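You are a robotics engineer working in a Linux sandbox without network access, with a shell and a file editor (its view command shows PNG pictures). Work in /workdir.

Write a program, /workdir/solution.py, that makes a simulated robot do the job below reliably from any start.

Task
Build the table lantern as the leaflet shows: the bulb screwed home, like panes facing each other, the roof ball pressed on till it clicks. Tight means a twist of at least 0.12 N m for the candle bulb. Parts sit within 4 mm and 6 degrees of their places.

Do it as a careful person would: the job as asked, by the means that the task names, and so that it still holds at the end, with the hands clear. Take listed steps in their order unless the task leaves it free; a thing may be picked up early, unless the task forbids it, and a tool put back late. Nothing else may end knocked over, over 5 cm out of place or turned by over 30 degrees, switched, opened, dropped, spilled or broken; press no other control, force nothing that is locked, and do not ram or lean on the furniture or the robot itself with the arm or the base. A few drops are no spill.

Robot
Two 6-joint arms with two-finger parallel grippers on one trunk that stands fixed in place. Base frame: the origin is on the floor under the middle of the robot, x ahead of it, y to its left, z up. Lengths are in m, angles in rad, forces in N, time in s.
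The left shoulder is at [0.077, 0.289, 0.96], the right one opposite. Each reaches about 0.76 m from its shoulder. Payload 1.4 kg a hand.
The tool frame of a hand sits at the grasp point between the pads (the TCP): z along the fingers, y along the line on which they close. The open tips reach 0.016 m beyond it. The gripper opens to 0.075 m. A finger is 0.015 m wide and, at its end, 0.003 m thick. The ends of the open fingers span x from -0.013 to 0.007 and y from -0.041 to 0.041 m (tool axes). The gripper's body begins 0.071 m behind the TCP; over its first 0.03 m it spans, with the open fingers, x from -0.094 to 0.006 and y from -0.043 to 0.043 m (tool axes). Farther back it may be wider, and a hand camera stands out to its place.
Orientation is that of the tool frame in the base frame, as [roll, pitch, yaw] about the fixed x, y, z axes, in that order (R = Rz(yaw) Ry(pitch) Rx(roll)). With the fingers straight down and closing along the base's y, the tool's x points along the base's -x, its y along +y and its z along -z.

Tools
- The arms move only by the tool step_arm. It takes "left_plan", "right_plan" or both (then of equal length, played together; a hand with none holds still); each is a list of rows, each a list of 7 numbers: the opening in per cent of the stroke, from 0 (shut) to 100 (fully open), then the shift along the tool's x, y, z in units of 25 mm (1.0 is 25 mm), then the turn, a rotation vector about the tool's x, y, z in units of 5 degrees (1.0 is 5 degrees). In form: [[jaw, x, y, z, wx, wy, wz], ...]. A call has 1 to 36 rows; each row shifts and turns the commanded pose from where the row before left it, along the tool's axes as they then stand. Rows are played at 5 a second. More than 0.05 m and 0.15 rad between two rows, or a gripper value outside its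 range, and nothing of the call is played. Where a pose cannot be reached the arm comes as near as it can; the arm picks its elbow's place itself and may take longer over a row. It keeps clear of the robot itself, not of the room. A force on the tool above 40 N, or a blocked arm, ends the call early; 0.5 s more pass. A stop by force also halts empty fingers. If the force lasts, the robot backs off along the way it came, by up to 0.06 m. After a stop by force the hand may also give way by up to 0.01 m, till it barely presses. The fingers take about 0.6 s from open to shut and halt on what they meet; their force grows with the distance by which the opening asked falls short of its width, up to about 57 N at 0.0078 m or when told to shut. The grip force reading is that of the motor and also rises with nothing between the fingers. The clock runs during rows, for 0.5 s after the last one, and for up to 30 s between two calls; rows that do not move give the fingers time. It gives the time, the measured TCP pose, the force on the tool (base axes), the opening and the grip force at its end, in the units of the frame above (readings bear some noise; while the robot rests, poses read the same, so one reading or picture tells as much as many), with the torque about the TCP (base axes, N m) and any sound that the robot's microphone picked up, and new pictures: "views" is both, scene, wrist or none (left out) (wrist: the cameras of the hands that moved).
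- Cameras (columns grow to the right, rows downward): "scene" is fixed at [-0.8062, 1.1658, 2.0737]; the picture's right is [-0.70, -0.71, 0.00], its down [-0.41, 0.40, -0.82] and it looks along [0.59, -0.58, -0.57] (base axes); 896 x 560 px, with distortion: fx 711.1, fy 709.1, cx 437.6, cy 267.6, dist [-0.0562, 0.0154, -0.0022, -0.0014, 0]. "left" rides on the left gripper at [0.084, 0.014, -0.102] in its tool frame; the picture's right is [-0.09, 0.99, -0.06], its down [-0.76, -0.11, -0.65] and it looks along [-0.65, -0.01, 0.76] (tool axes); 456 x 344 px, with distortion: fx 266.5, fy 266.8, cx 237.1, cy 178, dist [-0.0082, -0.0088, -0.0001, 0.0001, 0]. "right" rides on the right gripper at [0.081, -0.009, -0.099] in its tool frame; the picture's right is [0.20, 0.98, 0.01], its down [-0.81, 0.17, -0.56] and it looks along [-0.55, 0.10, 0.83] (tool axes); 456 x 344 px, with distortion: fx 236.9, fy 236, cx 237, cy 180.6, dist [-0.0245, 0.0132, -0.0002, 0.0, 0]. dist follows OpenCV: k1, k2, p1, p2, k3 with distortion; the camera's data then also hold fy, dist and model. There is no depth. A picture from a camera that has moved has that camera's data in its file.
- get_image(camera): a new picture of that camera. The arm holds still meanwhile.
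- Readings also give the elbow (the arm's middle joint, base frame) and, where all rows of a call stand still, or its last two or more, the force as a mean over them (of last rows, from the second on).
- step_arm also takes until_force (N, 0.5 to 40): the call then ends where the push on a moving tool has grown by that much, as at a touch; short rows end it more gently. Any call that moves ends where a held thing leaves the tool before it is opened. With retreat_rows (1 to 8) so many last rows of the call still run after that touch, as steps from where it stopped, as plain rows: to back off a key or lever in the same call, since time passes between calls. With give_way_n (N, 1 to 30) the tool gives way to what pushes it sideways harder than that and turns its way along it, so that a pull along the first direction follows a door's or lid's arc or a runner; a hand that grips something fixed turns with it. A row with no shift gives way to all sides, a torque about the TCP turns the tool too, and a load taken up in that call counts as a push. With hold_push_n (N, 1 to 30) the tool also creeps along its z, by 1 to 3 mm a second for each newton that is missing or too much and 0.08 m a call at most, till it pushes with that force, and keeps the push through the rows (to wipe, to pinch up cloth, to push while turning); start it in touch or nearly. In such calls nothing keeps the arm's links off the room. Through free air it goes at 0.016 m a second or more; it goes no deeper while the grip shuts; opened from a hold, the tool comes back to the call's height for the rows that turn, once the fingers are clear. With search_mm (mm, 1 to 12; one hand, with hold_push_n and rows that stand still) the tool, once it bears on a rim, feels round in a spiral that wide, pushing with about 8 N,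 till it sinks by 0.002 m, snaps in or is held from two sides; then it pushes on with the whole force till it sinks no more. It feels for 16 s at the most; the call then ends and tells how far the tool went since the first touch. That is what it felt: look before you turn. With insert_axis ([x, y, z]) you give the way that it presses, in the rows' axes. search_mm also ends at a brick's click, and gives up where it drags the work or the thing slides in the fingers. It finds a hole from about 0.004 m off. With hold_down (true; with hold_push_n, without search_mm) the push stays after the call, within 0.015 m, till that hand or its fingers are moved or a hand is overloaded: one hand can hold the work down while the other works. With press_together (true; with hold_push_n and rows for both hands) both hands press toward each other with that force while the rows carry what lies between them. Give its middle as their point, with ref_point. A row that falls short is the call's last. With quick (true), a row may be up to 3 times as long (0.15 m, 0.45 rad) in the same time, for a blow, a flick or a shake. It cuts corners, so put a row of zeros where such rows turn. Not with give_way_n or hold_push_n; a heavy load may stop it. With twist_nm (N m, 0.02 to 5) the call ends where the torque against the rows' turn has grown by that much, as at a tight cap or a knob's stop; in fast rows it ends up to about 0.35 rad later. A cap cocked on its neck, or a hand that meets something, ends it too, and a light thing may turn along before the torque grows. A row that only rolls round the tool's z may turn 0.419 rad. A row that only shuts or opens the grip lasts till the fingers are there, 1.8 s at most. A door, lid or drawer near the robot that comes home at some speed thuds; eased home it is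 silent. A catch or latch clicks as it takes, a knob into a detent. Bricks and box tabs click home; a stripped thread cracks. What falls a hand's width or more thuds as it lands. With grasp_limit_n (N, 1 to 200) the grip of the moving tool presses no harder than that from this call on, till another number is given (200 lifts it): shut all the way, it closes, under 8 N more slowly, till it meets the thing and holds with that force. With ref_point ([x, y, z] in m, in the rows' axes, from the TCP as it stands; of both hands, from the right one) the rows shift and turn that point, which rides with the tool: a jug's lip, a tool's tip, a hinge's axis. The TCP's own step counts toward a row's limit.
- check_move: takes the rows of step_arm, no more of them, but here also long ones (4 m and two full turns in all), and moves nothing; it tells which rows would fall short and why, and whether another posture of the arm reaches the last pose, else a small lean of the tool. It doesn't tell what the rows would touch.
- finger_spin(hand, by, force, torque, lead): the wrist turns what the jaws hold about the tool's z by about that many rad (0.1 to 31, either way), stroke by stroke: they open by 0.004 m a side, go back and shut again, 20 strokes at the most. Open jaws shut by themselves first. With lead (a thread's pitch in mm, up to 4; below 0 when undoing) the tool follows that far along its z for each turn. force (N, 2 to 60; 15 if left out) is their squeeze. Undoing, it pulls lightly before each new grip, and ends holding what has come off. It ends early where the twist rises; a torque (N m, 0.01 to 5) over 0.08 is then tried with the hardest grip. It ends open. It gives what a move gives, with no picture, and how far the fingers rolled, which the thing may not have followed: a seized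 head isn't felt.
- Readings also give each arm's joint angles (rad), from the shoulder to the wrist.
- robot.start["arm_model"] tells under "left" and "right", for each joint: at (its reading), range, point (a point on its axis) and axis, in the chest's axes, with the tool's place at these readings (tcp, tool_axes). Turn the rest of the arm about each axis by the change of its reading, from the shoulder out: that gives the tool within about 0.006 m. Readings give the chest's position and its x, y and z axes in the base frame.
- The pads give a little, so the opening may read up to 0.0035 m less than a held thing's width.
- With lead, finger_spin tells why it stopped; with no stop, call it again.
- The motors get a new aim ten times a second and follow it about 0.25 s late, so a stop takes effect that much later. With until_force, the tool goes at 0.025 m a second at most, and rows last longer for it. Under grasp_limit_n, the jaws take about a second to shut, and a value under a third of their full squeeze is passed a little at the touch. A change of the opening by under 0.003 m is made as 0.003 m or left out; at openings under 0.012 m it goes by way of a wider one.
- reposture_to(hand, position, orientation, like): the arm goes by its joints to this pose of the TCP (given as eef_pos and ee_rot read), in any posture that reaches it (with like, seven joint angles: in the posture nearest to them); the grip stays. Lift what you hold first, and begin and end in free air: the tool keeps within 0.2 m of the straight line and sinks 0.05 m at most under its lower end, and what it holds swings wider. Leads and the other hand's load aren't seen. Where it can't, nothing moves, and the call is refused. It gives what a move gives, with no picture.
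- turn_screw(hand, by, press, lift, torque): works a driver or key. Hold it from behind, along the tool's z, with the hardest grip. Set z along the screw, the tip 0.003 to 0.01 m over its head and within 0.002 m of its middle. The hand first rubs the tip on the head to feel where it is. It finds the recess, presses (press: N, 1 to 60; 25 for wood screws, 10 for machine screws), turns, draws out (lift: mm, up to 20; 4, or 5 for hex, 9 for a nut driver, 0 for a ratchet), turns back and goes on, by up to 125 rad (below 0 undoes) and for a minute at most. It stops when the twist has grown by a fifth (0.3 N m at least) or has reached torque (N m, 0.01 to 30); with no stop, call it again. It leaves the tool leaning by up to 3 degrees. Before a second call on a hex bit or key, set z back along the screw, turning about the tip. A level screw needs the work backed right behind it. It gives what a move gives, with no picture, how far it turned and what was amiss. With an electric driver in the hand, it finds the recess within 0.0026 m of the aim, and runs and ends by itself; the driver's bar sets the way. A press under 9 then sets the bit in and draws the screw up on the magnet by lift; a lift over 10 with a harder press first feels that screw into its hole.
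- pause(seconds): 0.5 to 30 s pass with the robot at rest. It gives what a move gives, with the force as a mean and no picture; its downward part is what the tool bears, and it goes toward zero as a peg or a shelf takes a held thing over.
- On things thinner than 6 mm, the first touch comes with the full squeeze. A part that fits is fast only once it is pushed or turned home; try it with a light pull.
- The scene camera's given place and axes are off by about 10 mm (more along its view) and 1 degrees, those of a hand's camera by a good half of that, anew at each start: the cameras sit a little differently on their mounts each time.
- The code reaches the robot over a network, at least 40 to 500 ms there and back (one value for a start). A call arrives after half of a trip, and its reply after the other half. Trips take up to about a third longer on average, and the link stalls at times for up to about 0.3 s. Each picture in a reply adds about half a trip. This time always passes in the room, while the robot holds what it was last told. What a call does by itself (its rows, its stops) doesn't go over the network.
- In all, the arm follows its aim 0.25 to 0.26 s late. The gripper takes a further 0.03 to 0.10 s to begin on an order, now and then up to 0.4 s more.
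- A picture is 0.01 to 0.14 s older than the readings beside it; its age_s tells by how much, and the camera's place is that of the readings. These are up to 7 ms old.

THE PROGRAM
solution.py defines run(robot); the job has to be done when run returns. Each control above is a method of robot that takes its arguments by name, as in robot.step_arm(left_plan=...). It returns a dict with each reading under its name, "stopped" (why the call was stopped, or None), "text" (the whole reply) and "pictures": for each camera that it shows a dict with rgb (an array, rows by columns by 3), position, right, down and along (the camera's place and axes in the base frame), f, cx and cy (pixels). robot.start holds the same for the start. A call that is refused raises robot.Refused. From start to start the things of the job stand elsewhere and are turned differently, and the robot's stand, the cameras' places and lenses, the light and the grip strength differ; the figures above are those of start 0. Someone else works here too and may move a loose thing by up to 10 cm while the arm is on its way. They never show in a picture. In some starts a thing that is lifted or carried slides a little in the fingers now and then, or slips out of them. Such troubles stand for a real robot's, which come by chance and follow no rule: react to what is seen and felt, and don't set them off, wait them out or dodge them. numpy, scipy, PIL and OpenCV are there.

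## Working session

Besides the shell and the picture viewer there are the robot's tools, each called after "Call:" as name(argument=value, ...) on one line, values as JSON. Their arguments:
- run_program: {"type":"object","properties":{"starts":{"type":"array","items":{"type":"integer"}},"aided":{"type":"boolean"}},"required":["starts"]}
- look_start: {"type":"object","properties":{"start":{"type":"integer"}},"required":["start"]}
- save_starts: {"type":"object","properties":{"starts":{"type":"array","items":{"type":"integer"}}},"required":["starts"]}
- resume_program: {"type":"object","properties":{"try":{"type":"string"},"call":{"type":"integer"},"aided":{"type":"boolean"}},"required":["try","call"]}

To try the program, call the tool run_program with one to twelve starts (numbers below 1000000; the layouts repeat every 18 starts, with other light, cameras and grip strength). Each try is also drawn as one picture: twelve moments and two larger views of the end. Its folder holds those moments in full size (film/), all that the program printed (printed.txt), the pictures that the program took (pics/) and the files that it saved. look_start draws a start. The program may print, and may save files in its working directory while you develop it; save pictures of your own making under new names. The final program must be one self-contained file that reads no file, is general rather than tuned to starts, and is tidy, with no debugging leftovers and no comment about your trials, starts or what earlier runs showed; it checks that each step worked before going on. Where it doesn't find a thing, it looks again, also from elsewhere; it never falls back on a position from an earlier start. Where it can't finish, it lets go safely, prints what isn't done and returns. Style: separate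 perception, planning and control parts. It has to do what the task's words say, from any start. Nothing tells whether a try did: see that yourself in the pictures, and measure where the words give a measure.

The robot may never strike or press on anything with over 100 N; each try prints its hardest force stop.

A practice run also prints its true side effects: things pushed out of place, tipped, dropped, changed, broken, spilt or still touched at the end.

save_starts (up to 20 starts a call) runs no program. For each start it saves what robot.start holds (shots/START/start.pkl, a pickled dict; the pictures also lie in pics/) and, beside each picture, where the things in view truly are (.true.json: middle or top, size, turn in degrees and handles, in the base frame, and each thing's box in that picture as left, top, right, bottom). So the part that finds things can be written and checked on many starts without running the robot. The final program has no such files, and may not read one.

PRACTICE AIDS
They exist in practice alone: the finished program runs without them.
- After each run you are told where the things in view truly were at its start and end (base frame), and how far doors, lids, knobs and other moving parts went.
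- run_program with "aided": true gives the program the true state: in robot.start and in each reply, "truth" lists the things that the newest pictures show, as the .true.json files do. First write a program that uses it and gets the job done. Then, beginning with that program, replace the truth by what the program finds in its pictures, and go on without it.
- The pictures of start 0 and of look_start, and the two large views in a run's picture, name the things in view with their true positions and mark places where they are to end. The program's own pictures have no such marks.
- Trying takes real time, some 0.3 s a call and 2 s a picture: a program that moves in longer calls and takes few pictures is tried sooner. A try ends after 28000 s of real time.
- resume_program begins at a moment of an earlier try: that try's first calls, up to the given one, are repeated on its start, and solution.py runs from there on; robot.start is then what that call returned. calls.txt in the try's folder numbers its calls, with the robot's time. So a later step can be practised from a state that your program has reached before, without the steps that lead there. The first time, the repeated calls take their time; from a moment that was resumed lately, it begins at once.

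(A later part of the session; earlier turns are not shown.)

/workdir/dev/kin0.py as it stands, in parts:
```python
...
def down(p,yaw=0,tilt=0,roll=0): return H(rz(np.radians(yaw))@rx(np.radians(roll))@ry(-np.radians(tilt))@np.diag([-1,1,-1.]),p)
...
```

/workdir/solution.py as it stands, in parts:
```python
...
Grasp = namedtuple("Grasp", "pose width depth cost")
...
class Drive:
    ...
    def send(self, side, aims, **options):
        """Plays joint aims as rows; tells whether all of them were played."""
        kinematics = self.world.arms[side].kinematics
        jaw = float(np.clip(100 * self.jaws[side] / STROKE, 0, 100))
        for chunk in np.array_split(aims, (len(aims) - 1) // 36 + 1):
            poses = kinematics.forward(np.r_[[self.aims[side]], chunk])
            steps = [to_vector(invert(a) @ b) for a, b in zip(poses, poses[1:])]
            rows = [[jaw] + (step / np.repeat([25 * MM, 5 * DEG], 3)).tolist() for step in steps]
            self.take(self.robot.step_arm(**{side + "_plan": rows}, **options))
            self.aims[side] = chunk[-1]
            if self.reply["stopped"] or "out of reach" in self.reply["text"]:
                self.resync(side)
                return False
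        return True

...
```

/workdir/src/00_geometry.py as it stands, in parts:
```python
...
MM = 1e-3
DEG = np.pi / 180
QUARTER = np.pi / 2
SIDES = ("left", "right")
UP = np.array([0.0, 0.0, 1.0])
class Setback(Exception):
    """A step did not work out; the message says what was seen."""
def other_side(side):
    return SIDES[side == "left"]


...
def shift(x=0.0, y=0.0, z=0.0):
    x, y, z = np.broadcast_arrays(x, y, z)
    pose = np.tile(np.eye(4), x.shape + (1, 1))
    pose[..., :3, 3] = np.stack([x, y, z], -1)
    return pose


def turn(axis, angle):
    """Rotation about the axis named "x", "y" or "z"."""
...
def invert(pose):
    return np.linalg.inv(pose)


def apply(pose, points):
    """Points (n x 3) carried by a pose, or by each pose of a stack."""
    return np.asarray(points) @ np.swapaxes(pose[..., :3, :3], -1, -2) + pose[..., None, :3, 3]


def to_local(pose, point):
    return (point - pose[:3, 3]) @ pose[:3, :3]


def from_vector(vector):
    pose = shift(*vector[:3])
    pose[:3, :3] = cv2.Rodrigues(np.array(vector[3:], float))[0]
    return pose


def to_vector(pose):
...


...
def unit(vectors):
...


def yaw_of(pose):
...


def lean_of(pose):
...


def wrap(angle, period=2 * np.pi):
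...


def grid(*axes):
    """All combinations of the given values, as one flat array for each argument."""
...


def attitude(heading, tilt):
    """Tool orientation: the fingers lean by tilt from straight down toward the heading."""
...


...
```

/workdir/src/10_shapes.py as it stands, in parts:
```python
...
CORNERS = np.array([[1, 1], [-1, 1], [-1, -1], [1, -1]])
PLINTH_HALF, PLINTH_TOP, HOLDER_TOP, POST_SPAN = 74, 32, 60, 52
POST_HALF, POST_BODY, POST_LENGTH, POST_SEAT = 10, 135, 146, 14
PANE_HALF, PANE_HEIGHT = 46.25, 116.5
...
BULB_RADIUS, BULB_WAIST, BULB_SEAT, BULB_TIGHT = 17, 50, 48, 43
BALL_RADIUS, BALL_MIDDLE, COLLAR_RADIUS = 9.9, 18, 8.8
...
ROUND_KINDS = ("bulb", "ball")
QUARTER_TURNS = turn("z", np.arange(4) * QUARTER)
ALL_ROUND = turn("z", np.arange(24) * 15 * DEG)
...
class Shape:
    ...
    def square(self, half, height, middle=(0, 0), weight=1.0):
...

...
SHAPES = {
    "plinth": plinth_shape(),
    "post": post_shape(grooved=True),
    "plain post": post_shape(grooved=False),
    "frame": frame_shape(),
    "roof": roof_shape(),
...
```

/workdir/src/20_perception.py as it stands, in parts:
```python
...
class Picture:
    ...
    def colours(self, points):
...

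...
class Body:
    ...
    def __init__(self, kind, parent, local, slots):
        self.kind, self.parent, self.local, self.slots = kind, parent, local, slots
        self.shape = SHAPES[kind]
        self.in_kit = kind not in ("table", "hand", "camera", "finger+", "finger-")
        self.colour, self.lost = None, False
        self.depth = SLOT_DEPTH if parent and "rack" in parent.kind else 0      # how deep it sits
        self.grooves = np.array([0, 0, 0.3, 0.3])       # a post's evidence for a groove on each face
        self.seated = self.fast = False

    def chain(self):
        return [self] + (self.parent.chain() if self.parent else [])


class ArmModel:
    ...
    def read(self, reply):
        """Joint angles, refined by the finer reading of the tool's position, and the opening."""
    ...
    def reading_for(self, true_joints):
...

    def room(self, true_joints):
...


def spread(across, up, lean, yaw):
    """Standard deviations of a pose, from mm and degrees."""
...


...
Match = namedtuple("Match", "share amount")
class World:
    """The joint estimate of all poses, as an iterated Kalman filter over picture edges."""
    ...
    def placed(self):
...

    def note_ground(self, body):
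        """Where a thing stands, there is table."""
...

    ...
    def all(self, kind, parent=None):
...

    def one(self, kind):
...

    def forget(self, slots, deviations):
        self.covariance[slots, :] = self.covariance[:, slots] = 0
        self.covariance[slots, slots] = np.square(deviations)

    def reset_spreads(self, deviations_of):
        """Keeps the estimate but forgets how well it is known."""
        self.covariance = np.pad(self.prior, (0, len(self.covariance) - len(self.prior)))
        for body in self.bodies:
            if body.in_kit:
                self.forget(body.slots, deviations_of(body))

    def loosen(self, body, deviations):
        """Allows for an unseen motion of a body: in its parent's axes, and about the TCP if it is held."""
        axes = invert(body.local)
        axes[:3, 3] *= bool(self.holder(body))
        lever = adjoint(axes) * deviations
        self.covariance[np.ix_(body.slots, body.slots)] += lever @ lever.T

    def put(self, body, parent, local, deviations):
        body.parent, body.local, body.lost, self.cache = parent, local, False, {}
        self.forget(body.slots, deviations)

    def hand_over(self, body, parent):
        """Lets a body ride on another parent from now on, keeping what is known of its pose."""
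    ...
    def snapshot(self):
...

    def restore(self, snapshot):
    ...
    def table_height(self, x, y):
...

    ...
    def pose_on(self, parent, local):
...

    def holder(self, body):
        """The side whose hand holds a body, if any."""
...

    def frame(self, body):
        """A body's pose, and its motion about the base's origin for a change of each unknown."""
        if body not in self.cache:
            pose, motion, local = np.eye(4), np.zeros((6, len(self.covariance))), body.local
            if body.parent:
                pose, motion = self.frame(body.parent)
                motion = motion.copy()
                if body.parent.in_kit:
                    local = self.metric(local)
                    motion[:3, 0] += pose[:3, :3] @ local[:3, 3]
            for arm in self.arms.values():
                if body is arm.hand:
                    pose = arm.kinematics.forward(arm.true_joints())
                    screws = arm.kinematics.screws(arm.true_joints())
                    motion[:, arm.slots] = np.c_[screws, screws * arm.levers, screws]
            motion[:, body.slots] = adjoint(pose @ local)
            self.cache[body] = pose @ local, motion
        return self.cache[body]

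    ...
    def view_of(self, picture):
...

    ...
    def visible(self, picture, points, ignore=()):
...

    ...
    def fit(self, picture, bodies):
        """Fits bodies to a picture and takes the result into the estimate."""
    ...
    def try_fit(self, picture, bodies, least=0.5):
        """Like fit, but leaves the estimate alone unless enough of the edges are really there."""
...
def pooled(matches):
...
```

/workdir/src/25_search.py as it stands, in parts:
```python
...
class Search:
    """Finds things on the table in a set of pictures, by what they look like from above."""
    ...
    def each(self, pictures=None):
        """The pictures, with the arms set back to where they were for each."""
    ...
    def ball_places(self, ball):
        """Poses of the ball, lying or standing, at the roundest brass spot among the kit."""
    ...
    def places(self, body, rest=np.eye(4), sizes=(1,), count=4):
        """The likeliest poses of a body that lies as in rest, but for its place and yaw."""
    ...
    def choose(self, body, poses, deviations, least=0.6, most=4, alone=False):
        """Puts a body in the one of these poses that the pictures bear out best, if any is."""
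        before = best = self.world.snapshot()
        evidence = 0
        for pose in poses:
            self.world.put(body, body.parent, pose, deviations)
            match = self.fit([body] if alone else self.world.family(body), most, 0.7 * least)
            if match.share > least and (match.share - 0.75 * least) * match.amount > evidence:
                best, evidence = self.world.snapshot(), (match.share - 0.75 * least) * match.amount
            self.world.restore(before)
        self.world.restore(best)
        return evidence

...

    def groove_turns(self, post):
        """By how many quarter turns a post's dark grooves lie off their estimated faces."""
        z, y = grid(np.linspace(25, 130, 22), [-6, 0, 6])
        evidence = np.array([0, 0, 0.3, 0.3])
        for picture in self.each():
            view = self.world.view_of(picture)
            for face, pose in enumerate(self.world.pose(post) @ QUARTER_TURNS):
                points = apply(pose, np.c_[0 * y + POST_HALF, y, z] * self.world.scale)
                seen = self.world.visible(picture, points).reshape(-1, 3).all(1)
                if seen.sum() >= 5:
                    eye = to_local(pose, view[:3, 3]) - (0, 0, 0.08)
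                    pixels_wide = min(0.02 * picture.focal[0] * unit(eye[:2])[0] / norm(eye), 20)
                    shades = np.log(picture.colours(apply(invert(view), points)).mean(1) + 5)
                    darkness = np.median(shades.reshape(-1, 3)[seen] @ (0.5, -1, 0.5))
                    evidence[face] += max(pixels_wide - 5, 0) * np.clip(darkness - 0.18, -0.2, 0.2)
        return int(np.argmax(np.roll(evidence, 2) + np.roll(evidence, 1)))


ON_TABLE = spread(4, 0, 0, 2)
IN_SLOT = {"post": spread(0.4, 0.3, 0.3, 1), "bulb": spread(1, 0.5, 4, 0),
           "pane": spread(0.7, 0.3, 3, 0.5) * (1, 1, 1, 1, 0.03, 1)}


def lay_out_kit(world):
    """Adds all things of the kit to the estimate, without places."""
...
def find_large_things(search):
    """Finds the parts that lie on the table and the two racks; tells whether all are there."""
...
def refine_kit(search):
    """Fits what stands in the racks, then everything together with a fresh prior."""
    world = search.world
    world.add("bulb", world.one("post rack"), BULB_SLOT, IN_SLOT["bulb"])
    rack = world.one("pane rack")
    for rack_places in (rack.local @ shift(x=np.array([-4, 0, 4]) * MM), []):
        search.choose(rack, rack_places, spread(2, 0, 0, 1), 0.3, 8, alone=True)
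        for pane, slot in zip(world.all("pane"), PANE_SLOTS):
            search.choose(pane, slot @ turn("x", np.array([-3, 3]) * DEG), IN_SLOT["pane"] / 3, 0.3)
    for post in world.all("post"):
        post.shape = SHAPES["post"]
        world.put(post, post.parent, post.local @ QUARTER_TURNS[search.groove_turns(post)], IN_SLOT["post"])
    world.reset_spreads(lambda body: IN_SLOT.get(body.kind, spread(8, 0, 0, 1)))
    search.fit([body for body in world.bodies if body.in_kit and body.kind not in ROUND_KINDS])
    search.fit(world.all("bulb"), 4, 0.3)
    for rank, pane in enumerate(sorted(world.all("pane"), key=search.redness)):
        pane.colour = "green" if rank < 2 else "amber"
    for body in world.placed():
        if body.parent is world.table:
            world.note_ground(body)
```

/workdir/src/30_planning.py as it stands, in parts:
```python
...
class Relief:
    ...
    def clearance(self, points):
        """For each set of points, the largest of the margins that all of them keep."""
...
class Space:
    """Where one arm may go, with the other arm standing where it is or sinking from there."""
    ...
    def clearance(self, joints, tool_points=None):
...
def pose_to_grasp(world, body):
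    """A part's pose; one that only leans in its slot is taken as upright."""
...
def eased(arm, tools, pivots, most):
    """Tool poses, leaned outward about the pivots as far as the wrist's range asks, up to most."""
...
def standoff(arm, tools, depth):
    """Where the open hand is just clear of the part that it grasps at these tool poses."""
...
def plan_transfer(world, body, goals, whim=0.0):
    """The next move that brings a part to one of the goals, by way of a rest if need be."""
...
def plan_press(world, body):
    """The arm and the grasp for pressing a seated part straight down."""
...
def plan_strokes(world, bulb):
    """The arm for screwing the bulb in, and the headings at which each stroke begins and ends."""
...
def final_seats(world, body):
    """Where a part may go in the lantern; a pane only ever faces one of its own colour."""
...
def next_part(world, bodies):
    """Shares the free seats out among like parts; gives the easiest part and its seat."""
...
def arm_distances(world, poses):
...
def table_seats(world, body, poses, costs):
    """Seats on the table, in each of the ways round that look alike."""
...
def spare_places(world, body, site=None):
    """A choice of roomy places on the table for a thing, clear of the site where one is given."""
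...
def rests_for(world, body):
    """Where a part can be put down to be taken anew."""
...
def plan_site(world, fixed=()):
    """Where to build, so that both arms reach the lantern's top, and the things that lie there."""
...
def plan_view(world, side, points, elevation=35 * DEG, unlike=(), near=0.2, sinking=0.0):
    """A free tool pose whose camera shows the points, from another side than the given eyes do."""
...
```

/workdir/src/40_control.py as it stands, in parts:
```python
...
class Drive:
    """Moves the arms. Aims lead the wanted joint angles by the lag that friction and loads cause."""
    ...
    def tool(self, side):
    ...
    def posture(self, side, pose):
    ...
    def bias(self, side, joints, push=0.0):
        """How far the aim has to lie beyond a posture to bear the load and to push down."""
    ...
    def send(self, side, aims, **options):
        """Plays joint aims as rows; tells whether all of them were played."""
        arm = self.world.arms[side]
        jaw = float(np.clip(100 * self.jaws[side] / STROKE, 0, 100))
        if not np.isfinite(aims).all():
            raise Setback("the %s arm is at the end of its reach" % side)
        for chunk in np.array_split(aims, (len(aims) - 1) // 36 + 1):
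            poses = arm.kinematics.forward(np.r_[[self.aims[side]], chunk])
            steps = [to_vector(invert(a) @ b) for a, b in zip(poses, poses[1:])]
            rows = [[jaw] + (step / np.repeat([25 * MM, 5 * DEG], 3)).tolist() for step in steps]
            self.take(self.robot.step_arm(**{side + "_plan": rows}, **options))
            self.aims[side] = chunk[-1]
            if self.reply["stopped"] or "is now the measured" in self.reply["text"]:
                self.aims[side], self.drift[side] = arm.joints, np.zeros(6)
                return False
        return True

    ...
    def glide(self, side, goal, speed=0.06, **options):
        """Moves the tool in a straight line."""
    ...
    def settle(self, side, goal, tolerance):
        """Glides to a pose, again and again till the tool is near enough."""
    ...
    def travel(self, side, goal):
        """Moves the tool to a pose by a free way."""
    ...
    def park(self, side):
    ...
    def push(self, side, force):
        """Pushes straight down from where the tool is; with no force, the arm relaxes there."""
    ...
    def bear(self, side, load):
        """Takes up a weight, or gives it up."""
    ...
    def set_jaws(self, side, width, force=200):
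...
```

```bash
cd /workdir; grep -l "out of reach" runs/*/printed.txt runs/*/log.txt; f=$(grep -l "out of reach" runs/*/printed.txt | head -1); grep -n -E "out of reach|left_eef_pos|left_ee_rot|left_joint" $f | cut -c1-260 | tail -22; d=$(dirname $f); tail -25 $d/solution.py | cut -c1-200
```

```text
runs/003_start3/printed.txt
4:left_eef_pos: [0.3012, 0.3294, 0.9983]
5:left_ee_rot: [3.112, -0.208, 2.655]
10:left_joint angles: [0.037, 0.183, 0.0, 1.607, 1.525, 1.688, -0.445]
12:left hand out of reach, approached as far as the arm can: row 6 (row 6: joint 4 at its end (1 is at the shoulder); short by 0.03 m and 0.105 rad)
24:dict_keys(['stopped', 'text', 't', 'left_eef_pos', 'left_ee_rot', 'left_ft_force', 'left_wrist_torque', 'left_gripper_width', 'left_grip_force', 'left_joint angles', 'left_elbow', 'left hand out of reach, approached as far as the arm can', 'right_eef_pos', 
    print([a for a in dir(robot) if not a.startswith('_')])
    r=b.go('left',down([0.33,0.25,1.02],-45,-20),views='wrist',tag='over')
    print(r['text']); print(r.keys())
    b.go('left',b.cmd['left'],tag='zero')
    b.go('left',b.cmd['left'],tag='zero')
    for i in range(6):
        T=b.cmd['left'].copy(); T[0,3]+=0.001; b.go('left',T,tag='x+1')
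    for i in range(6):
        T=b.cmd['left'].copy(); T[0,3]-=0.001; b.go('left',T,tag='x-1')
    b.go('left',down([0.40,0.12,0.96],-45,-10),views='wrist',tag='posts')
    b.go('left',down([0.46,0.12,0.93],-45,0),views='wrist',tag='posts2')
    b.go('left',down([0.58,0.0,1.0],0,25),views='wrist',tag='leaflet')
    b.go('left',down([0.52,0.0,0.95],-20,-15),views='wrist',tag='plinth')
    b.go('left',down([0.52,-0.02,0.84],-10,0),views='both',tag='plinth2')
    b.go('left',down([0.52,-0.02,0.95],-10,0),tag='up')
    b.go('left',down([0.3,0.3,1.0],0,0),tag='away')
    b.go('right',down([0.33,-0.25,1.02],45,-20),views='wrist',tag='over')
    b.go('right',down([0.46,-0.255,0.92],45,0),views='wrist',tag='panes')
    b.go('right',down([0.32,-0.22,0.92],45,0),tag='roof')
    b.go('right',down([0.32,-0.22,0.84],45,0),views='wrist',tag='roof')
    b.go('right',down([0.33,-0.04,0.84],80,0),views='wrist',tag='frame')
    b.go('right',b.cmd['right'],jaw=50,views='wrist',tag='frame')
    b.go('right',b.cmd['right'],jaw=0,views='both',tag='frame')
    print(robot.check_move(right_plan=[[0,0,0,-20,0,0,0]])['text'])
    b.save()
```

```bash
cd /workdir; cat dev/base0.py | cut -c1-220; python - <<'E'
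import pickle,numpy as np
L=pickle.load(open('runs/003_start3/log.pkl','rb'))
print(type(L),len(L))
for e in L[:18]:
    if isinstance(e,dict): print(e.get('tag'),e.get('left_eef_pos'),e.get('left_ee_rot'),np.round(e['cmd']['left'][:3,3],3) if 'cmd' in e else list(e)[:5])
    else: print([type(x) for x in e])
E
```

```text
import numpy as np, pickle, time
from scipy.spatial.transform import Rotation as Rot
def pose(r,h):
    T=np.eye(4); T[:3,:3]=Rot.from_euler('xyz',r[h+'_ee_rot']).as_matrix(); T[:3,3]=r[h+'_eef_pos']; return T
def down(p,yaw=0,pitch=0):
    T=np.eye(4); T[:3,:3]=Rot.from_euler('z',yaw,degrees=True).as_matrix()@Rot.from_euler('y',-pitch,degrees=True).as_matrix()@np.diag([-1,1,-1.]); T[:3,3]=p; return T
def rows(A,B,jaw,step=0.03,ang=0.12):
    d=B[:3,3]-A[:3,3]; w=Rot.from_matrix(A[:3,:3].T@B[:3,:3]).as_rotvec()
    n=max(1,int(np.ceil(max(np.linalg.norm(d)/step,np.linalg.norm(w)/ang))))
    out=[];R=A[:3,:3]
    for i in range(n):
        out.append([jaw,*(R.T@d/n/0.025),*(np.degrees(w)/n/5)]); R=R@Rot.from_rotvec(w/n).as_matrix()
    return [[float(x) for x in r] for r in out]
LOG=[]
class Bot:
    def __init__(s,robot):
        s.r=robot; s.last=robot.start; s.cmd={h:pose(s.last,h) for h in ('left','right')}; s.jaw={'left':100,'right':100}; LOG.append(('start',robot.start))
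    def go(s,h,T,jaw=None,views='none',tag='',**k):
        if jaw is not None: s.jaw[h]=jaw
        t=time.time()
        r=s.r.step_arm(**{h+'_plan':rows(s.cmd[h],T,s.jaw[h])},views=views,**k); s.cmd[h]=T; s.last=r
        P=pose(r,h)
        print(tag,h,'t %.1f real %.1f'%(r['t'],time.time()-t),'err mm',np.round((P[:3,3]-T[:3,3])*1e3,1),'deg',np.round(np.degrees(Rot.from_matrix(P[:3,:3]@T[:3,:3].T).as_rotvec()),2),r[h+'_ft_force'],r[h+'_wrist_torque'
        LOG.append((tag,r)); return r
    def save(s): pickle.dump(LOG,open('log.pkl','wb'))
<class 'list'> 30
[<class 'str'>, <class 'dict'>]
[<class 'str'>, <class 'dict'>]
[<class 'str'>, <class 'dict'>]
[<class 'str'>, <class 'dict'>]
[<class 'str'>, <class 'dict'>]
[<class 'str'>, <class 'dict'>]
[<class 'str'>, <class 'dict'>]
[<class 'str'>, <class 'dict'>]
[<class 'str'>, <class 'dict'>]
[<class 'str'>, <class 'dict'>]
[<class 'str'>, <class 'dict'>]
[<class 'str'>, <class 'dict'>]
[<class 'str'>, <class 'dict'>]
[<class 'str'>, <class 'dict'>]
[<class 'str'>, <class 'dict'>]
[<class 'str'>, <class 'dict'>]
[<class 'str'>, <class 'dict'>]
[<class 'str'>, <class 'dict'>]
```

```bash
cd /workdir; grep "err mm" runs/003_start3/printed.txt | cut -c1-150 | sed -n '1,4p;15,24p'; cat dev/o1.txt dev/o2.txt | sed -E 's/ (fr|pl|ro|po|pa) [0-9.]+\/[0-9]+//g'
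```

```text
over left t 1.8 real 1.1 err mm [-28.8  79.4 -21.7] deg [-3.5  -7.5  16.62] [-3.7, -0.3, -2.5] [-0.06, -0.06, -0.03] 0.075 None
zero left t 2.8 real 0.4 err mm [-28.8  79.4 -21.7] deg [-3.5  -7.5  16.62] [-3.6, 1.4, -1.9] [-0.06, -0.02, -0.06] 0.075 None
zero left t 3.6 real 0.4 err mm [-28.8  79.4 -21.7] deg [-3.5  -7.5  16.62] [-3.1, 0.8, -2.3] [-0.05, 0.0, -0.04] 0.075 None
x+1 left t 4.5 real 0.4 err mm [-27.9  80.  -22. ] deg [-3.49 -7.5  16.74] [-3.9, -0.7, -1.4] [-0.06, -0.02, -0.04] 0.075 None
x-1 left t 14.1 real 0.4 err mm [-22.4  79.5 -22.7] deg [-3.39 -7.36 16.74] [3.3, -0.4, 1.5] [-0.07, 0.01, 0.0] 0.075 None
posts left t 16.0 real 1.2 err mm [ 14.  108.4  -1.5] deg [-2.18 -7.3  16.46] [-5.4, 2.8, -1.6] [0.05, 0.01, -0.07] 0.075 None
posts2 left t 17.6 real 1.2 err mm [ 15.1 121.1   7.3] deg [-2.47 -7.7  16.81] [-10.0, 2.0, -2.0] [0.07, -0.07, 0.06] 0.075 None
leaflet left t 19.6 real 1.3 err mm [-17.6 192.4  -9. ] deg [0.45 1.51 0.24] [-2.5, 0.7, -0.5] [-0.07, -0.03, 0.0] 0.075 None
plinth left t 20.5 real 0.7 err mm [ 41.8 192.   41.9] deg [ -6.25 -38.17  19.19] [-1.5, 0.2, 0.8] [-0.02, -0.01, -0.02] 0.075 None
plinth2 left t 22.1 real 1.6 err mm [119.1 193.9  79.1] deg [ -6.6  -38.78  19.05] [-2.3, 1.1, 2.0] [0.04, 0.1, -0.07] 0.075 None
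up left t 23.7 real 0.7 err mm [ 52.6 194.4  41.2] deg [ -6.15 -37.43  18.92] [4.2, -0.9, 0.3] [-0.07, -0.09, -0.1] 0.075 None
away left t 27.2 real 1.5 err mm [ -10.4  102.7 -156.4] deg [ -5.26 -37.52  19.17] [3.7, 1.3, 0.3] [0.04, 0.05, 0.1] 0.075 None
over right t 29.1 real 1.5 err mm [-26.5 -80.6 -22. ] deg [  3.28  -7.66 -16.54] [-4.8, -0.6, -3.0] [0.1, -0.05, 0.04] 0.075 None
panes right t 31.0 real 1.1 err mm [ -23.7 -112.9   -2.7] deg [  2.41  -7.24 -16.73] [-4.4, 0.6, -2.3] [-0.02, 0.12, -0.05] 0.075 None
```

```bash
cd /workdir && python - <<'E'
p='src/40_control.py';s=open(p).read()
s=s.replace('''        for chunk in np.array_split(aims, (len(aims) - 1) // 36 + 1):
''','''        aims = np.clip(aims, arm.kinematics.low + 0.005, arm.kinematics.high - 0.005)
        for chunk in np.array_split(aims, (len(aims) - 1) // 36 + 1):
''').replace('"is now the measured" in','"out of reach" in')
open(p,'w').write(s)
p='src/25_search.py';s=open(p).read()
a=s.index('    def groove_turns');b=s.index('ON_TABLE =')
s=s[:a].rstrip('\n')+'''


def note_grooves(world, picture, post):
    """Adds what a picture shows of dark stripes on a post's faces to the evidence for its grooves."""
    z, y = grid(np.linspace(25, 130, 22), [-6, 0, 6])
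    view = world.view_of(picture)
    for face, pose in enumerate(world.pose(post) @ QUARTER_TURNS):
        points = apply(pose, np.c_[0 * y + POST_HALF, y, z] * world.scale)
        seen = world.visible(picture, points).reshape(-1, 3).all(1)
        if seen.sum() >= 5:
            eye = to_local(pose, view[:3, 3]) - (0, 0, 0.08)
            pixels_wide = min(0.02 * picture.focal[0] * unit(eye[:2])[0] / norm(eye), 20)
            shades = np.log(picture.colours(apply(invert(view), points)).mean(1) + 5)
            darkness = np.median(shades.reshape(-1, 3)[seen] @ (0.5, -1, 0.5))
            post.grooves[face] += max(pixels_wide - 5, 0) * np.clip(darkness - 0.18, -0.2, 0.2)


def turn_to_grooves(world, post):
    """Turns a post's model so that its grooves are where they were seen; tells whether it had to."""
    turns = int(np.argmax(np.roll(post.grooves, 2) + np.roll(post.grooves, 1)))
    if turns:
        post.grooves = np.roll(post.grooves, -turns)
        world.put(post, post.parent, post.local @ QUARTER_TURNS[turns], IN_SLOT["post"])
    return bool(turns)


'''+s[b:]
s=s.replace('''    for post in world.all("post"):
        post.shape = SHAPES["post"]
        world.put(post, post.parent, post.local @ QUARTER_TURNS[search.groove_turns(post)], IN_SLOT["post"])
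''','''    for post in world.all("post"):
        for picture in search.each():
            note_grooves(world, picture, post)
        post.shape = SHAPES["post"]
        turn_to_grooves(world, post)
''')
s+='''

def locate(search, body):
    """Finds a thing anew, where it was thought to be or anywhere on the table."""
    world = search.world
    if body.parent is not world.table:
        if search.choose(body, [body.local], spread(2, 2, 3, 3), least_share(body)):
            return True
        world.hand_over(body, world.table)
        body.depth, body.seated, body.fast = 0, False, False
    if body.kind == "ball":
        return bool(search.choose(body, search.ball_places(body), spread(2, 0.2, 0, 12), least_share(body), 6))
    poses = [pose for rest in RESTS.get(body.kind, [np.eye(4)]) for pose in search.places(body, rest)]
    return bool(search.choose(body, poses, ON_TABLE, least_share(body) + 0.1))


def least_share(body):
    """How much of its edges a thing has to show if it is where it is thought to be."""
    return {"pane": 0.35, "ball": 0.3, "bulb": 0.4}.get(body.kind, 0.48)


def track(world, picture, body):
    """Fits a thing and what it bears; if the edges aren't there, it allows for ever more motion."""
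    family = [part for part in world.family(body) if part is body or not part.lost]
    motion = sliding(body) if world.holder(body) else ON_TABLE if body.parent is world.table else spread(1, 1, 1, 1)
    before, best, kept = world.snapshot(), Match(-1, 0), None
    for allowance in (0, 1, 3):
        world.loosen(body, motion * allowance)
        match = pooled(world.fit(picture, family).values())
        if match.share > best.share + 0.12:
            best, kept = match, world.snapshot()
        world.restore(before)
        if best.share > least_share(body) + 0.2 or best.amount < 20:
            break
    if best.share > least_share(body) and best.amount > 6:
        world.restore(kept)
        body.lost = False
    return best


def sliding(body):
    """How a part may shift between the pads."""
    swivel = 3 if body.kind in ROUND_KINDS else 0.5
    return np.array([1.5 * MM, 0.3 * MM, 1.5 * MM, swivel * DEG, (1 + swivel) * DEG, swivel * DEG])


def missing(body, match):
    return match.amount > (8 if body.kind == "ball" else 30) and match.share < least_share(body)


def observe(world, picture, focus=()):
    """Takes a picture into the estimate and marks as lost what it shows to be gone."""
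    things = [body for body in world.placed() if body.parent is world.table and body not in focus]
    scenery = [body for body in world.placed() if body.kind not in ROUND_KINDS
               and set(body.chain()) & set(things) and not set(body.chain()) & set(focus)]
    matches = world.try_fit(picture, scenery)
    for thing in things:
        match = pooled([matches[body] for body in world.family(thing) if body in matches])
        if match.amount > 50 and missing(thing, match):
            thing.lost = track(world, picture, thing).share < 0.75 * least_share(thing)
    for body in focus:
        matches[body] = track(world, picture, body)
        if body.kind == "post" and matches[body].share > least_share(body):
            note_grooves(world, picture, body)
    return matches
'''
s=s.replace('''            self.world.put(body, body.parent, pose, deviations)
            match''','''            self.world.put(body, body.parent, pose, np.zeros(6))
            self.world.loosen(body, deviations)
            match''')
s=s.replace('''"pane": spread(0.7, 0.3, 3, 0.5) * (1, 1, 1, 1, 0.03, 1)}
''','''"pane": spread(0.7, 0.3, 3, 0.5) * (1, 1, 1, 0.03, 1, 1)}
RESTS = {"post": [shift(z=POST_HALF) @ turn("y", QUARTER) @ shift(z=-POST_LENGTH / 2)],
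         "pane": [shift(z=1.5) @ turn("x", QUARTER) @ shift(z=-PANE_HEIGHT / 2)],
         "bulb": [shift(z=17.5) @ turn("y", 103 * DEG) @ shift(z=-42)]}
''')
open(p,'w').write(s)
p='src/20_perception.py';s=open(p).read()
s=s.replace('''            if body.in_kit:
                self.forget(body.slots, deviations_of(body))
''','''            if body.in_kit:
                self.loosen(body, deviations_of(body))
''').replace('''        self.forget(body.slots, deviations)

    def hand_over''','''        self.covariance[body.slots, :] = self.covariance[:, body.slots] = 0
        self.loosen(body, deviations)

    def hand_over''').replace('''    def forget(self, slots, deviations):
        self.covariance[slots, :] = self.covariance[:, slots] = 0
        self.covariance[slots, slots] = np.square(deviations)

''','').replace('''        axes[:3, 3] *= bool(self.holder(body))
''','''        if not self.holder(body):
            axes[:3, 3] = UP * BALL_MIDDLE * self.scale * (body.kind == "ball")
''')
open(p,'w').write(s)
p='src/25_search.py';s=open(p).read()
s=s.replace('''            self.world.put(body, body.parent, pose, np.zeros(6))
            self.world.loosen(body, deviations)
''','''            self.world.put(body, body.parent, pose, deviations)
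''')
s=s.replace('turn("y", 103 * DEG)','turn("y", 76 * DEG)').replace("shift(z=17.5)","shift(z=16)")
open(p,'w').write(s)
E
cat > src/45_handling.py <<'E'


class Lookout:
    """Carries the hand cameras to where they see what is needed."""

    # For the left hand, mirrored for the right: x, y, z, heading and tilt in degrees.
    OVERVIEWS = [(0.28, 0.12, 1.03, -40, 10), (0.30, 0.02, 0.98, 10, 0), (0.28, 0.2, 1.03, -20, 10),
                 (0.22, 0.36, 0.99, -20, 10), (0.40, 0.3, 1.0, -70, 0), (0.40, 0.34, 1.03, -100, -35)]
    FURTHER_VIEWS = [(0.3, 0.14, 0.99, -25, 0), (0.4, 0.07, 0.98, -50, 10), (0.47, 0.12, 0.98, -10, 22),
                     (0.44, 0.22, 0.97, -85, 0), (0.42, 0.3, 0.99, 0, 8)]

    def __init__(self, drive):
        self.drive, self.world = drive, drive.world

    def look(self, side, *focus):
        """Takes a picture into the estimate; tells which of the things in focus aren't there."""
        self.picture = self.drive.picture(side)
        matches = observe(self.world, self.picture, focus)
        return [body for body in focus if missing(body, matches[body])]

    def sweep(self, views):
        """Pictures of the bench from above, by both hands in turn."""
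        series = []
        for side, sign in zip(SIDES, (1, -1)):
            arm = self.world.arms[side]
            self.drive.park(other_side(side))
            self.shut_if_empty(side)
            for number, (x, y, z, heading, tilt) in enumerate(views):
                view = shift(x, sign * y, z) @ attitude(sign * heading * DEG, tilt * DEG)
                view = eased(arm, view, view, 12 * DEG)
                if Space(self.world, side).clearance(self.drive.posture(side, view)[None]) > 0.01:
                    self.drive.travel(side, view)
                    self.look(side)
                    self.world.try_fit(self.picture, arm.fingers)
                    series.append((number, side, self.picture))
            self.drive.park(side)
        return [picture for _, _, picture in sorted(series)]

    def shut_if_empty(self, side):
        if not self.world.held_by(side):
            self.drive.jaws[side] = 4 * MM

    def aim(self, side, points, elevation, near, unlike=(), sinking=0.0):
        """Brings a camera to bear on some points; tells whether that was possible."""
        self.shut_if_empty(side)
        view = plan_view(self.world, side, points, elevation, unlike, near, sinking)
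        if view is not None:
            self.drive.travel(side, view)
        return view is not None

    def eye(self, side):
        return self.world.pose(self.world.arms[side].camera)[:3, 3]

    def close_ups(self, body, radius, near):
        """Pictures from several sides of the table around where a thing was last seen."""
        x, y, _ = self.world.pose(body)[:3, 3]
        ring = (shift(x, y, self.world.table_height(x, y) + 0.01) @ ALL_ROUND[::3] @ shift(radius))[:, :3, 3]
        pictures, eyes = [], []
        for side in np.array(SIDES)[np.argsort(arm_distances(self.world, self.world.pose(body)))]:
            if len(pictures) < 3 and not self.world.held_by(side):
                self.drive.park(other_side(side))
                for elevation in (80, 55, 55)[len(pictures):]:
                    if self.aim(side, ring, elevation * DEG, near, eyes):
                        self.look(side)
                        pictures.append(self.picture)
                        eyes.append(self.eye(side))
        return pictures

    def find(self, body, roughly_known=False):
        """Looks for a thing: close by at first, then all over the bench."""
        body.lost, pictures = True, []
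        if roughly_known and locate(Search(self.world, self.close_ups(body, 0.015, 0.17)), body):
            return
        for views in (None, self.OVERVIEWS, self.FURTHER_VIEWS):
            pictures += self.sweep(views) if views else self.close_ups(body, 0.08, 0.28)
            if pictures and locate(Search(self.world, pictures), body):
                return self.world.note_ground(body)
        raise Setback("the %s was not found" % body.kind)

    def survey(self):
        """Finds the kit on the bench."""
        search = Search(self.world, [])
        for views in (self.OVERVIEWS, self.FURTHER_VIEWS):
            search.pictures += self.sweep(views)
            if find_large_things(search):
                refine_kit(search)
                if locate(search, self.world.one("ball")):
                    self.world.note_ground(self.world.one("ball"))
                return
        raise Setback("not all of the kit was found")


class Handling:
    """Takes parts up, carries them and sets them in their seats."""

    PRESS = 30              # N
    TWIST = 0.2             # N m, safely above what counts as tight
    PLINTH_WEIGHT = 6       # N at the nominal size

    def __init__(self, lookout):
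        self.lookout, self.drive, self.world = lookout, lookout.drive, lookout.world

    def reach_around(self, body, side, grasp):
        """Brings the open fingers around a part, making sure on the way that it is still there."""
        world, drive, arm = self.world, self.drive, self.world.arms[side]

        def aim():
            return pose_to_grasp(world, body) @ grasp.pose

        drive.park(other_side(side))
        drive.jaws[side] = grasp.width + JAW_GAP
        planned = aim()
        drive.travel(side, standoff(arm, planned, grasp.depth))
        gone = self.lookout.look(side, body)
        if gone or body not in world.placed() or norm((aim() - planned)[:3, 3]) > 0.012:
            body.lost = bool(gone)
            raise Setback("the %s is no longer where it was" % body.kind)
        drive.settle(side, standoff(arm, aim(), grasp.depth), 3.5 * MM)
        drive.glide(side, aim())
        self.lookout.look(side, body)
        drive.settle(side, shift(z=-2 * MM * (body.kind == "ball")) @ aim(), 1.3 * MM)

    def back_off(self, side, width, depth):
        self.drive.set_jaws(side, width + 0.012)
        self.drive.glide(side, standoff(self.world.arms[side], self.drive.tool(side), depth))

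    def grip(self, body, side, grasp):
        self.reach_around(body, side, grasp)
        width = self.drive.set_jaws(side, 0, 15 if body.kind == "bulb" else 200)
        if not max(grasp.width - 5 * MM, 0.6 * MM) < width < grasp.width + 2.5 * MM:
            self.back_off(side, max(width, grasp.width), grasp.depth)
            body.lost = True
            raise Setback("the jaws shut to %.1f mm on the %s" % (width / MM, body.kind))

    def pick(self, body, side, grasp):
        world, drive, arm = self.world, self.drive, self.world.arms[side]
        self.grip(body, side, grasp)
        offset = to_vector(invert(drive.tool(side)) @ pose_to_grasp(world, body) @ grasp.pose)
        body.origin, body.grasp = Seat(body.parent, body.local, body.depth, 0), grasp._replace(width=arm.width)
        world.put(body, arm.hand, from_vector(offset * (1, 0, 1, 0, 1, 0)) @ invert(grasp.pose), sliding(body))
        if body.kind == "plinth":
            drive.bear(side, self.PLINTH_WEIGHT * (world.scale / MM) ** 3)
        lift = shift(z=body.depth * world.scale + LIFT)
        drive.glide(side, eased(arm, lift @ drive.tool(side), lift @ world.pose(body), SLOT_PLAY), 0.04)
        self.unsettle(body.origin.parent)
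        self.check_hold(body)

    def unsettle(self, body):
        """After a touch, the thing that a body stands in may have shifted on the table."""
        for thing in body.chain():
            if thing.parent is self.world.table:
                self.world.loosen(thing, spread(1.5, 0, 0, 1))

    def feel_hold(self, body):
        """Makes sure by the jaws' opening that a part is still between them."""
        side = self.world.holder(body)
        if self.world.arms[side].width < 0.45 * body.grasp.width:
            self.drive.bear(side, 0)
            self.world.hand_over(body, self.world.table)
            if norm((self.world.pose(body) - self.world.pose_on(*body.origin[:2]))[:2, 3]) < 0.02:
                self.world.put(body, *body.origin[:2], np.zeros(6))
            body.lost = True
            raise Setback("the %s slipped out of the fingers" % body.kind)

    def check_hold(self, body):
        """Sees how a part now lies in the fingers."""
        self.feel_hold(body)
        self.world.loosen(body, sliding(body) / 2)
        self.lookout.look(self.world.holder(body), body)

    def place(self, body, seat, whim):
        """Carries a held part to a seat and lowers it all the way in."""
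        world, drive, side = self.world, self.drive, self.world.holder(body)
        mouth = seat.depth * world.scale

        def part_at(height):
            return shift(z=height) @ world.pose_on(seat.parent, seat.local)

        def move_to(height, speed=0.04, **options):
            drive.glide(side, part_at(height) @ invert(body.local), speed, **options)
            self.feel_hold(body)
            return (world.pose(body) - part_at(0))[2, 3]

        drive.park(other_side(side))
        drive.travel(side, part_at(mouth + HOVER) @ invert(body.local))
        self.check_hold(body)
        if seat.depth:
            watching = self.watch(other_side(side), body, part_at(mouth), mouth, whim)
        if any(thing.lost for thing in (seat.parent.chain() if seat.depth else world.bodies)):
            raise Setback("something has been moved where the %s is to go" % body.kind)
        if body.kind == "post" and turn_to_grooves(world, body):
            raise Setback("the post's grooves face another way")
        try:
            if seat.depth:
                self.thread(body, lambda height: part_at(mouth + height), SIDES if watching else [side])
            if mouth > 0.05 and max(move_to(mouth - 0.02) - mouth + 0.02, move_to(0.01) - 0.01) > 7 * MM:
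                raise Setback("the %s jams on its way in" % body.kind)
            if move_to(-4 * MM, 0.025) > 2.5 * MM and move_to(-8 * MM) > 3 * MM:
                raise Setback("the %s does not go all the way down" % body.kind)
        except Setback:
            if world.holder(body):
                move_to(mouth + LIFT)
            raise
        finally:
            self.unsettle(seat.parent)

    def watch(self, side, body, mouth, sinking, whim):
        """Has the free hand's camera look at where a part is to go in."""
        points, elevation = {"pane": ([(42, 0, 3), (-42, 0, 3), (0, 0, 20)], 25),
                             "frame": (np.c_[CORNERS * 64, [8] * 4], 10),
                             "roof": (np.c_[CORNERS * 64, [8] * 4], 10),
                             "ball": ([(0, 0, 2), (0, 0, 10)], 15)}.get(body.kind, ([(0, 0, 3), (0, 0, 10)], 30))
        points = apply(mouth, np.array(points) * self.world.scale)
        if not self.lookout.aim(side, points, (elevation + 6 * whim) * DEG, 0.19 + 0.01 * whim,
                                [self.lookout.eye(other_side(side))], sinking + HOVER):
            return False
        self.lookout.look(side, body)
        return True

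    def thread(self, body, part_at, eyes):
        """Gets a part into the mouth of its seat.

        Friction lets the arm repeat a stroke well only if every joint moves in it, so the stroke has
        a slight spin. It is first rehearsed in the air, seen by the cameras and corrected.
        """
        world, drive, side = self.world, self.drive, self.world.holder(body)
        arm, run_up, sink = world.arms[side], HOVER - 6 * MM, 6 * MM

        def way(spin, heights, offset):
            poses = [offset @ part_at(height) @ from_vector(np.r_[0, 0, 0, spin * height / run_up])
                     for height in heights]
            return np.array([arm.reading_for(joints) for joints in drive.posture(side, poses @ invert(body.local))])

        def liveliness(spin):
            start, end = way(spin, [run_up, 0], shift(z=sink))
            in_range = arm.kinematics.room(start) > 0.01
            return np.nan_to_num(min((abs(end - start) / drive.LAG).min(), 4.5)) - 10 * norm(spin) + 9 * in_range

        def stroke(bottom, offset):
            aims = way(spin, np.arange(run_up, bottom - MM, -2 * MM), offset) + lead
            drive.send(side, np.r_[np.linspace(drive.aims[side], aims[0], 5)[1:], aims, aims[-1:]])
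            self.feel_hold(body)

        spin = max(np.array(grid(*[np.linspace(-0.04, 0.04, 5)] * 3)).T, key=liveliness)
        start, end = way(spin, [run_up, 0], shift())
        lead = np.sign(end - start) * drive.LAG + drive.bias(side, arm.joints)
        for attempt in range(9):
            aside = 0.5 * MM * np.sqrt(max(attempt - 2, 0)) * np.array([np.cos(2.4 * attempt), np.sin(2.4 * attempt)])
            stroke(0, shift(*aside, sink))
            for eye in eyes:
                self.lookout.look(eye, body)
            lead += (way(spin, [0], shift(*aside, sink))[0] - arm.joints) * max(0.8 / (attempt + 1), 0.35)
            stroke(-sink, shift(*aside, 0))
            if (world.pose(body) - part_at(0))[2, 3] < -0.55 * sink:
                return
            world.loosen(body, sliding(body) / 3)
            self.unsettle(world.one("plinth"))
        raise Setback("the %s does not go in" % body.kind)

    def release(self, body, seat):
        """Lets go of a part in its seat; tells whether the cameras then see it sit there."""
        world, drive, side = self.world, self.drive, self.world.holder(body)
        drive.bear(side, 0)
        world.hand_over(body, seat.parent)
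        body.depth = seat.depth
        if seat.parent is world.table:
            world.put(body, world.table, shift(*(body.local - seat.local)[:2, 3]) @ seat.local, ON_TABLE / 2)
        else:
            world.loosen(body, spread(1, 1, 1, 1))
        self.back_off(side, body.grasp.width, body.grasp.depth)
        return self.sits(body, seat, [side, other_side(side)] if seat.depth else [side])

    def sits(self, body, seat, eyes):
        body.lost = all([self.lookout.look(eye, body) for eye in eyes])
        error = invert(self.world.pose_on(seat.parent, seat.local)) @ self.world.pose(body)
        loose = 3 if body.kind in ROUND_KINDS else 1
        return not body.lost and norm(error[:3, 3]) < (2 + loose) * MM and lean_of(error) < 3 * loose * DEG

    def press_home(self, body):
        """Takes hold of a seated part from above and presses it down."""
        plan = plan_press(self.world, body)
        self.grip(body, plan.side, plan.grasp)
        self.drive.push(plan.side, self.PRESS)
        self.back_off(plan.side, plan.grasp.width, plan.grasp.depth)
        self.unsettle(body)
        self.world.loosen(body, spread(1, 2, 1, 1))
        self.lookout.look(plan.side, body)

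    def screw_home(self, bulb):
        """Turns the bulb, stroke by stroke, till it twice withstands the twist."""
        world, drive = self.world, self.drive
        side, headings = plan_strokes(world, bulb)
        grasp = Grasp(None, 2 * BULB_RADIUS * world.scale, 0.04, 0)

        def grip_at(heading):
            return shift(*world.pose_on(bulb.parent, shift(z=BULB_TIGHT + BULB_WAIST + 1))[:3, 3]) @ attitude(heading, 0)

        self.reach_around(bulb, side, grasp._replace(pose=invert(pose_to_grasp(world, bulb)) @ grip_at(headings[0])))
        stops = 0
        for _ in range(int(30 / np.ptp(headings))):
            drive.settle(side, grip_at(headings[0]), 2.5 * MM)
            drive.set_jaws(side, 0, 10)
            yaw = yaw_of(world.pose(bulb.parent))
            turned = drive.glide(side, grip_at(headings[1]), twist_nm=self.TWIST)
            drive.set_jaws(side, grasp.width + 0.014)
            drive.glide(side, grip_at(headings[0]))
            self.unsettle(bulb)
            dragged = self.lookout.look(side, bulb.parent) or abs(wrap(yaw_of(world.pose(bulb.parent)) - yaw)) > 5 * DEG
            stops = stops + 1 if dragged or not turned else 0
            if stops == 2 or dragged:
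                break
        self.back_off(side, grasp.width, grasp.depth)
        world.put(bulb, bulb.parent, shift(z=BULB_TIGHT + 1), spread(0.5, 3, 1, 0))
        self.lookout.look(side, bulb)
        if not stops:
            raise Setback("the bulb turns without getting tight")
E
cat > src/50_job.py <<'E'


# ==================================================================================================
# The job
# ==================================================================================================

class Job:
    """The leaflet's steps. Each begins from the present state, so it can be taken up again."""

    ATTEMPTS = 7

    def __init__(self, robot):
        self.robot, self.world = robot, World(robot.start)
        self.drive = Drive(robot, self.world)
        self.lookout = Lookout(self.drive)
        self.handling = Handling(self.lookout)
        self.attempt = 0
        lay_out_kit(self.world)

    def steps(self):
        yield "finding the kit", self.lookout.survey
        yield "setting the plinth within reach", self.set_plinth
        yield "screwing the bulb home", self.fit_bulb
        for number in range(1, 5):
            yield "post %d" % number, self.fit_post
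        for colour, number in itertools.product(("amber", "green"), (1, 2)):
            yield "%s pane %d" % (colour, number), functools.partial(self.fit_next, "pane", colour)
        yield "the top frame", functools.partial(self.fit_next, "frame")
        yield "the roof", functools.partial(self.fit_next, "roof")
        yield "pressing the roof ball on", self.fit_ball

    def run(self):
        steps = list(self.steps())
        while steps and self.persist(*steps[0]):
            steps.pop(0)
        self.persist("clearing the hands", self.clear_hands)
        print("Not done: " + ", ".join(name for name, _ in steps) if steps else "The lantern is built.")

    def persist(self, name, step):
        for self.attempt in range(self.ATTEMPTS):
            try:
                step()
                return True
            except (Setback, self.robot.Refused) as setback:
                print("%s: %s" % (name, setback))
        return False

    def take_stock(self):
        """Makes sure of what the hands hold, and finds what has gone missing."""
        for body in filter(None, map(self.world.held_by, SIDES)):
            self.handling.feel_hold(body)
        for body in sorted(self.world.bodies, key=lambda body: len(body.chain())):
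            if body.lost:
                self.lookout.find(body)
            if body.kind == "post" and not body.seated:
                turn_to_grooves(self.world, body)

    def bring(self, body, goals, press=False):
        """Moves a part to one of the goal seats, putting it down on the way where it needs a new grasp."""
        for _ in range(8):
            plan = plan_transfer(self.world, body, goals, self.attempt / 2)
            if not self.world.holder(body):
                self.handling.pick(body, plan.side, plan.grasp)
                continue
            arrived = any(plan.seat is goal for goal in goals)
            self.handling.place(body, plan.seat, self.attempt)
            pressed = press and arrived and lean_of(self.drive.tool(plan.side)) > np.pi - STEEP
            if pressed:
                self.drive.push(plan.side, self.handling.PRESS)
            if self.handling.release(body, plan.seat) and arrived:
                body.fast = pressed
                return plan.seat
            if arrived or body.lost:
                break
        raise Setback("the %s does not sit where it should" % body.kind)

    def set_plinth(self):
        """Sets the plinth where both arms can work on the whole lantern, clearing that place first."""
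        world, plinth, frame = self.world, self.world.one("plinth"), self.world.one("frame")
        self.take_stock()
        site, in_the_way = plan_site(world)
        for body in set(filter(None, map(world.held_by, SIDES))) - {plinth} or in_the_way:
            on_plinth = [Seat(plinth, pose, 0, 0) for pose in QUARTER_TURNS @ shift(z=PLINTH_TOP)]
            self.bring(body, spare_places(world, body, site) or on_plinth * (body is frame))
        if norm((world.pose(plinth) - site)[:2, 3]) > 0.02 or world.holder(plinth) or abs(wrap(yaw_of(world.pose(plinth)) - yaw_of(site), QUARTER)) > 0.2:
            self.bring(plinth, table_seats(world, plinth, [site], [0]))
        if frame.parent is plinth:
            self.bring(frame, spare_places(world, frame))

    def fit_next(self, kind, colour=None):
        """Sets the next part of a kind in its seat."""
        self.take_stock()
        bodies = [body for body in self.world.all(kind) if body.colour == colour and not body.seated]
        bodies = [body for body in bodies if "rack" not in body.parent.kind] or bodies
        body, favourite = next_part(self.world, bodies) if len(bodies) > 1 else (bodies[0], None)
        goals = [seat._replace(cost=float(favourite is not None and not np.allclose(seat.local, favourite.local)))
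                 for seat in final_seats(self.world, body)]
        seat = self.bring(body, goals, press=kind == "post")
        if kind not in ROUND_KINDS:
            self.world.put(body, seat.parent, seat.local, spread(0.6, 0.3, 0.3, 0.7))
        body.seated = True

    def fit_bulb(self):
        bulb = self.world.one("bulb")
        self.take_stock()
        if not bulb.seated:
            self.fit_next("bulb")
        self.handling.screw_home(bulb)

    def fit_post(self):
        self.take_stock()
        if all(post.seated == post.fast for post in self.world.all("post")):
            self.fit_next("post")
        for post in self.world.all("post"):
            if post.seated and not post.fast:
                self.handling.press_home(post)
                post.fast = True

    def fit_ball(self):
        ball, clicks = self.world.one("ball"), self.drive.clicks
        self.take_stock()
        if ball.parent is self.world.table:
            self.lookout.find(ball, roughly_known=True)
        if not ball.seated:
            self.fit_next("ball")
        self.handling.press_home(ball)
        if self.drive.clicks == clicks:
            raise Setback("the ball did not click")

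    def clear_hands(self):
        """Puts down whatever is still held and parks both arms."""
        for body in filter(None, map(self.world.held_by, SIDES)):
            self.handling.feel_hold(body)
            self.bring(body, rests_for(self.world, body) + [body.origin])
        for side in SIDES:
            self.drive.park(side)


def run(robot):
    Job(robot).run()
E
python - <<'E'
p='/workdir/src/20_perception.py';s=open(p).read()
s=s.replace('''    def frame(self, body):
''','''    def held_by(self, side):
        return next((body for body in self.bodies if body.in_kit and self.holder(body) == side), None)

    def frame(self, body):
''').replace('''        self.seated = self.fast = False
''','''        self.seated = self.fast = False
        self.origin = self.grasp = None                 # where from and how it was last taken
''')
open(p,'w').write(s)
E
cat dev/o1.txt dev/o2.txt | sed -E 's/ (fr|pl|ro|po|pa) [0-9.]+\/[0-9]+//g'
```

```text
(no output)
```

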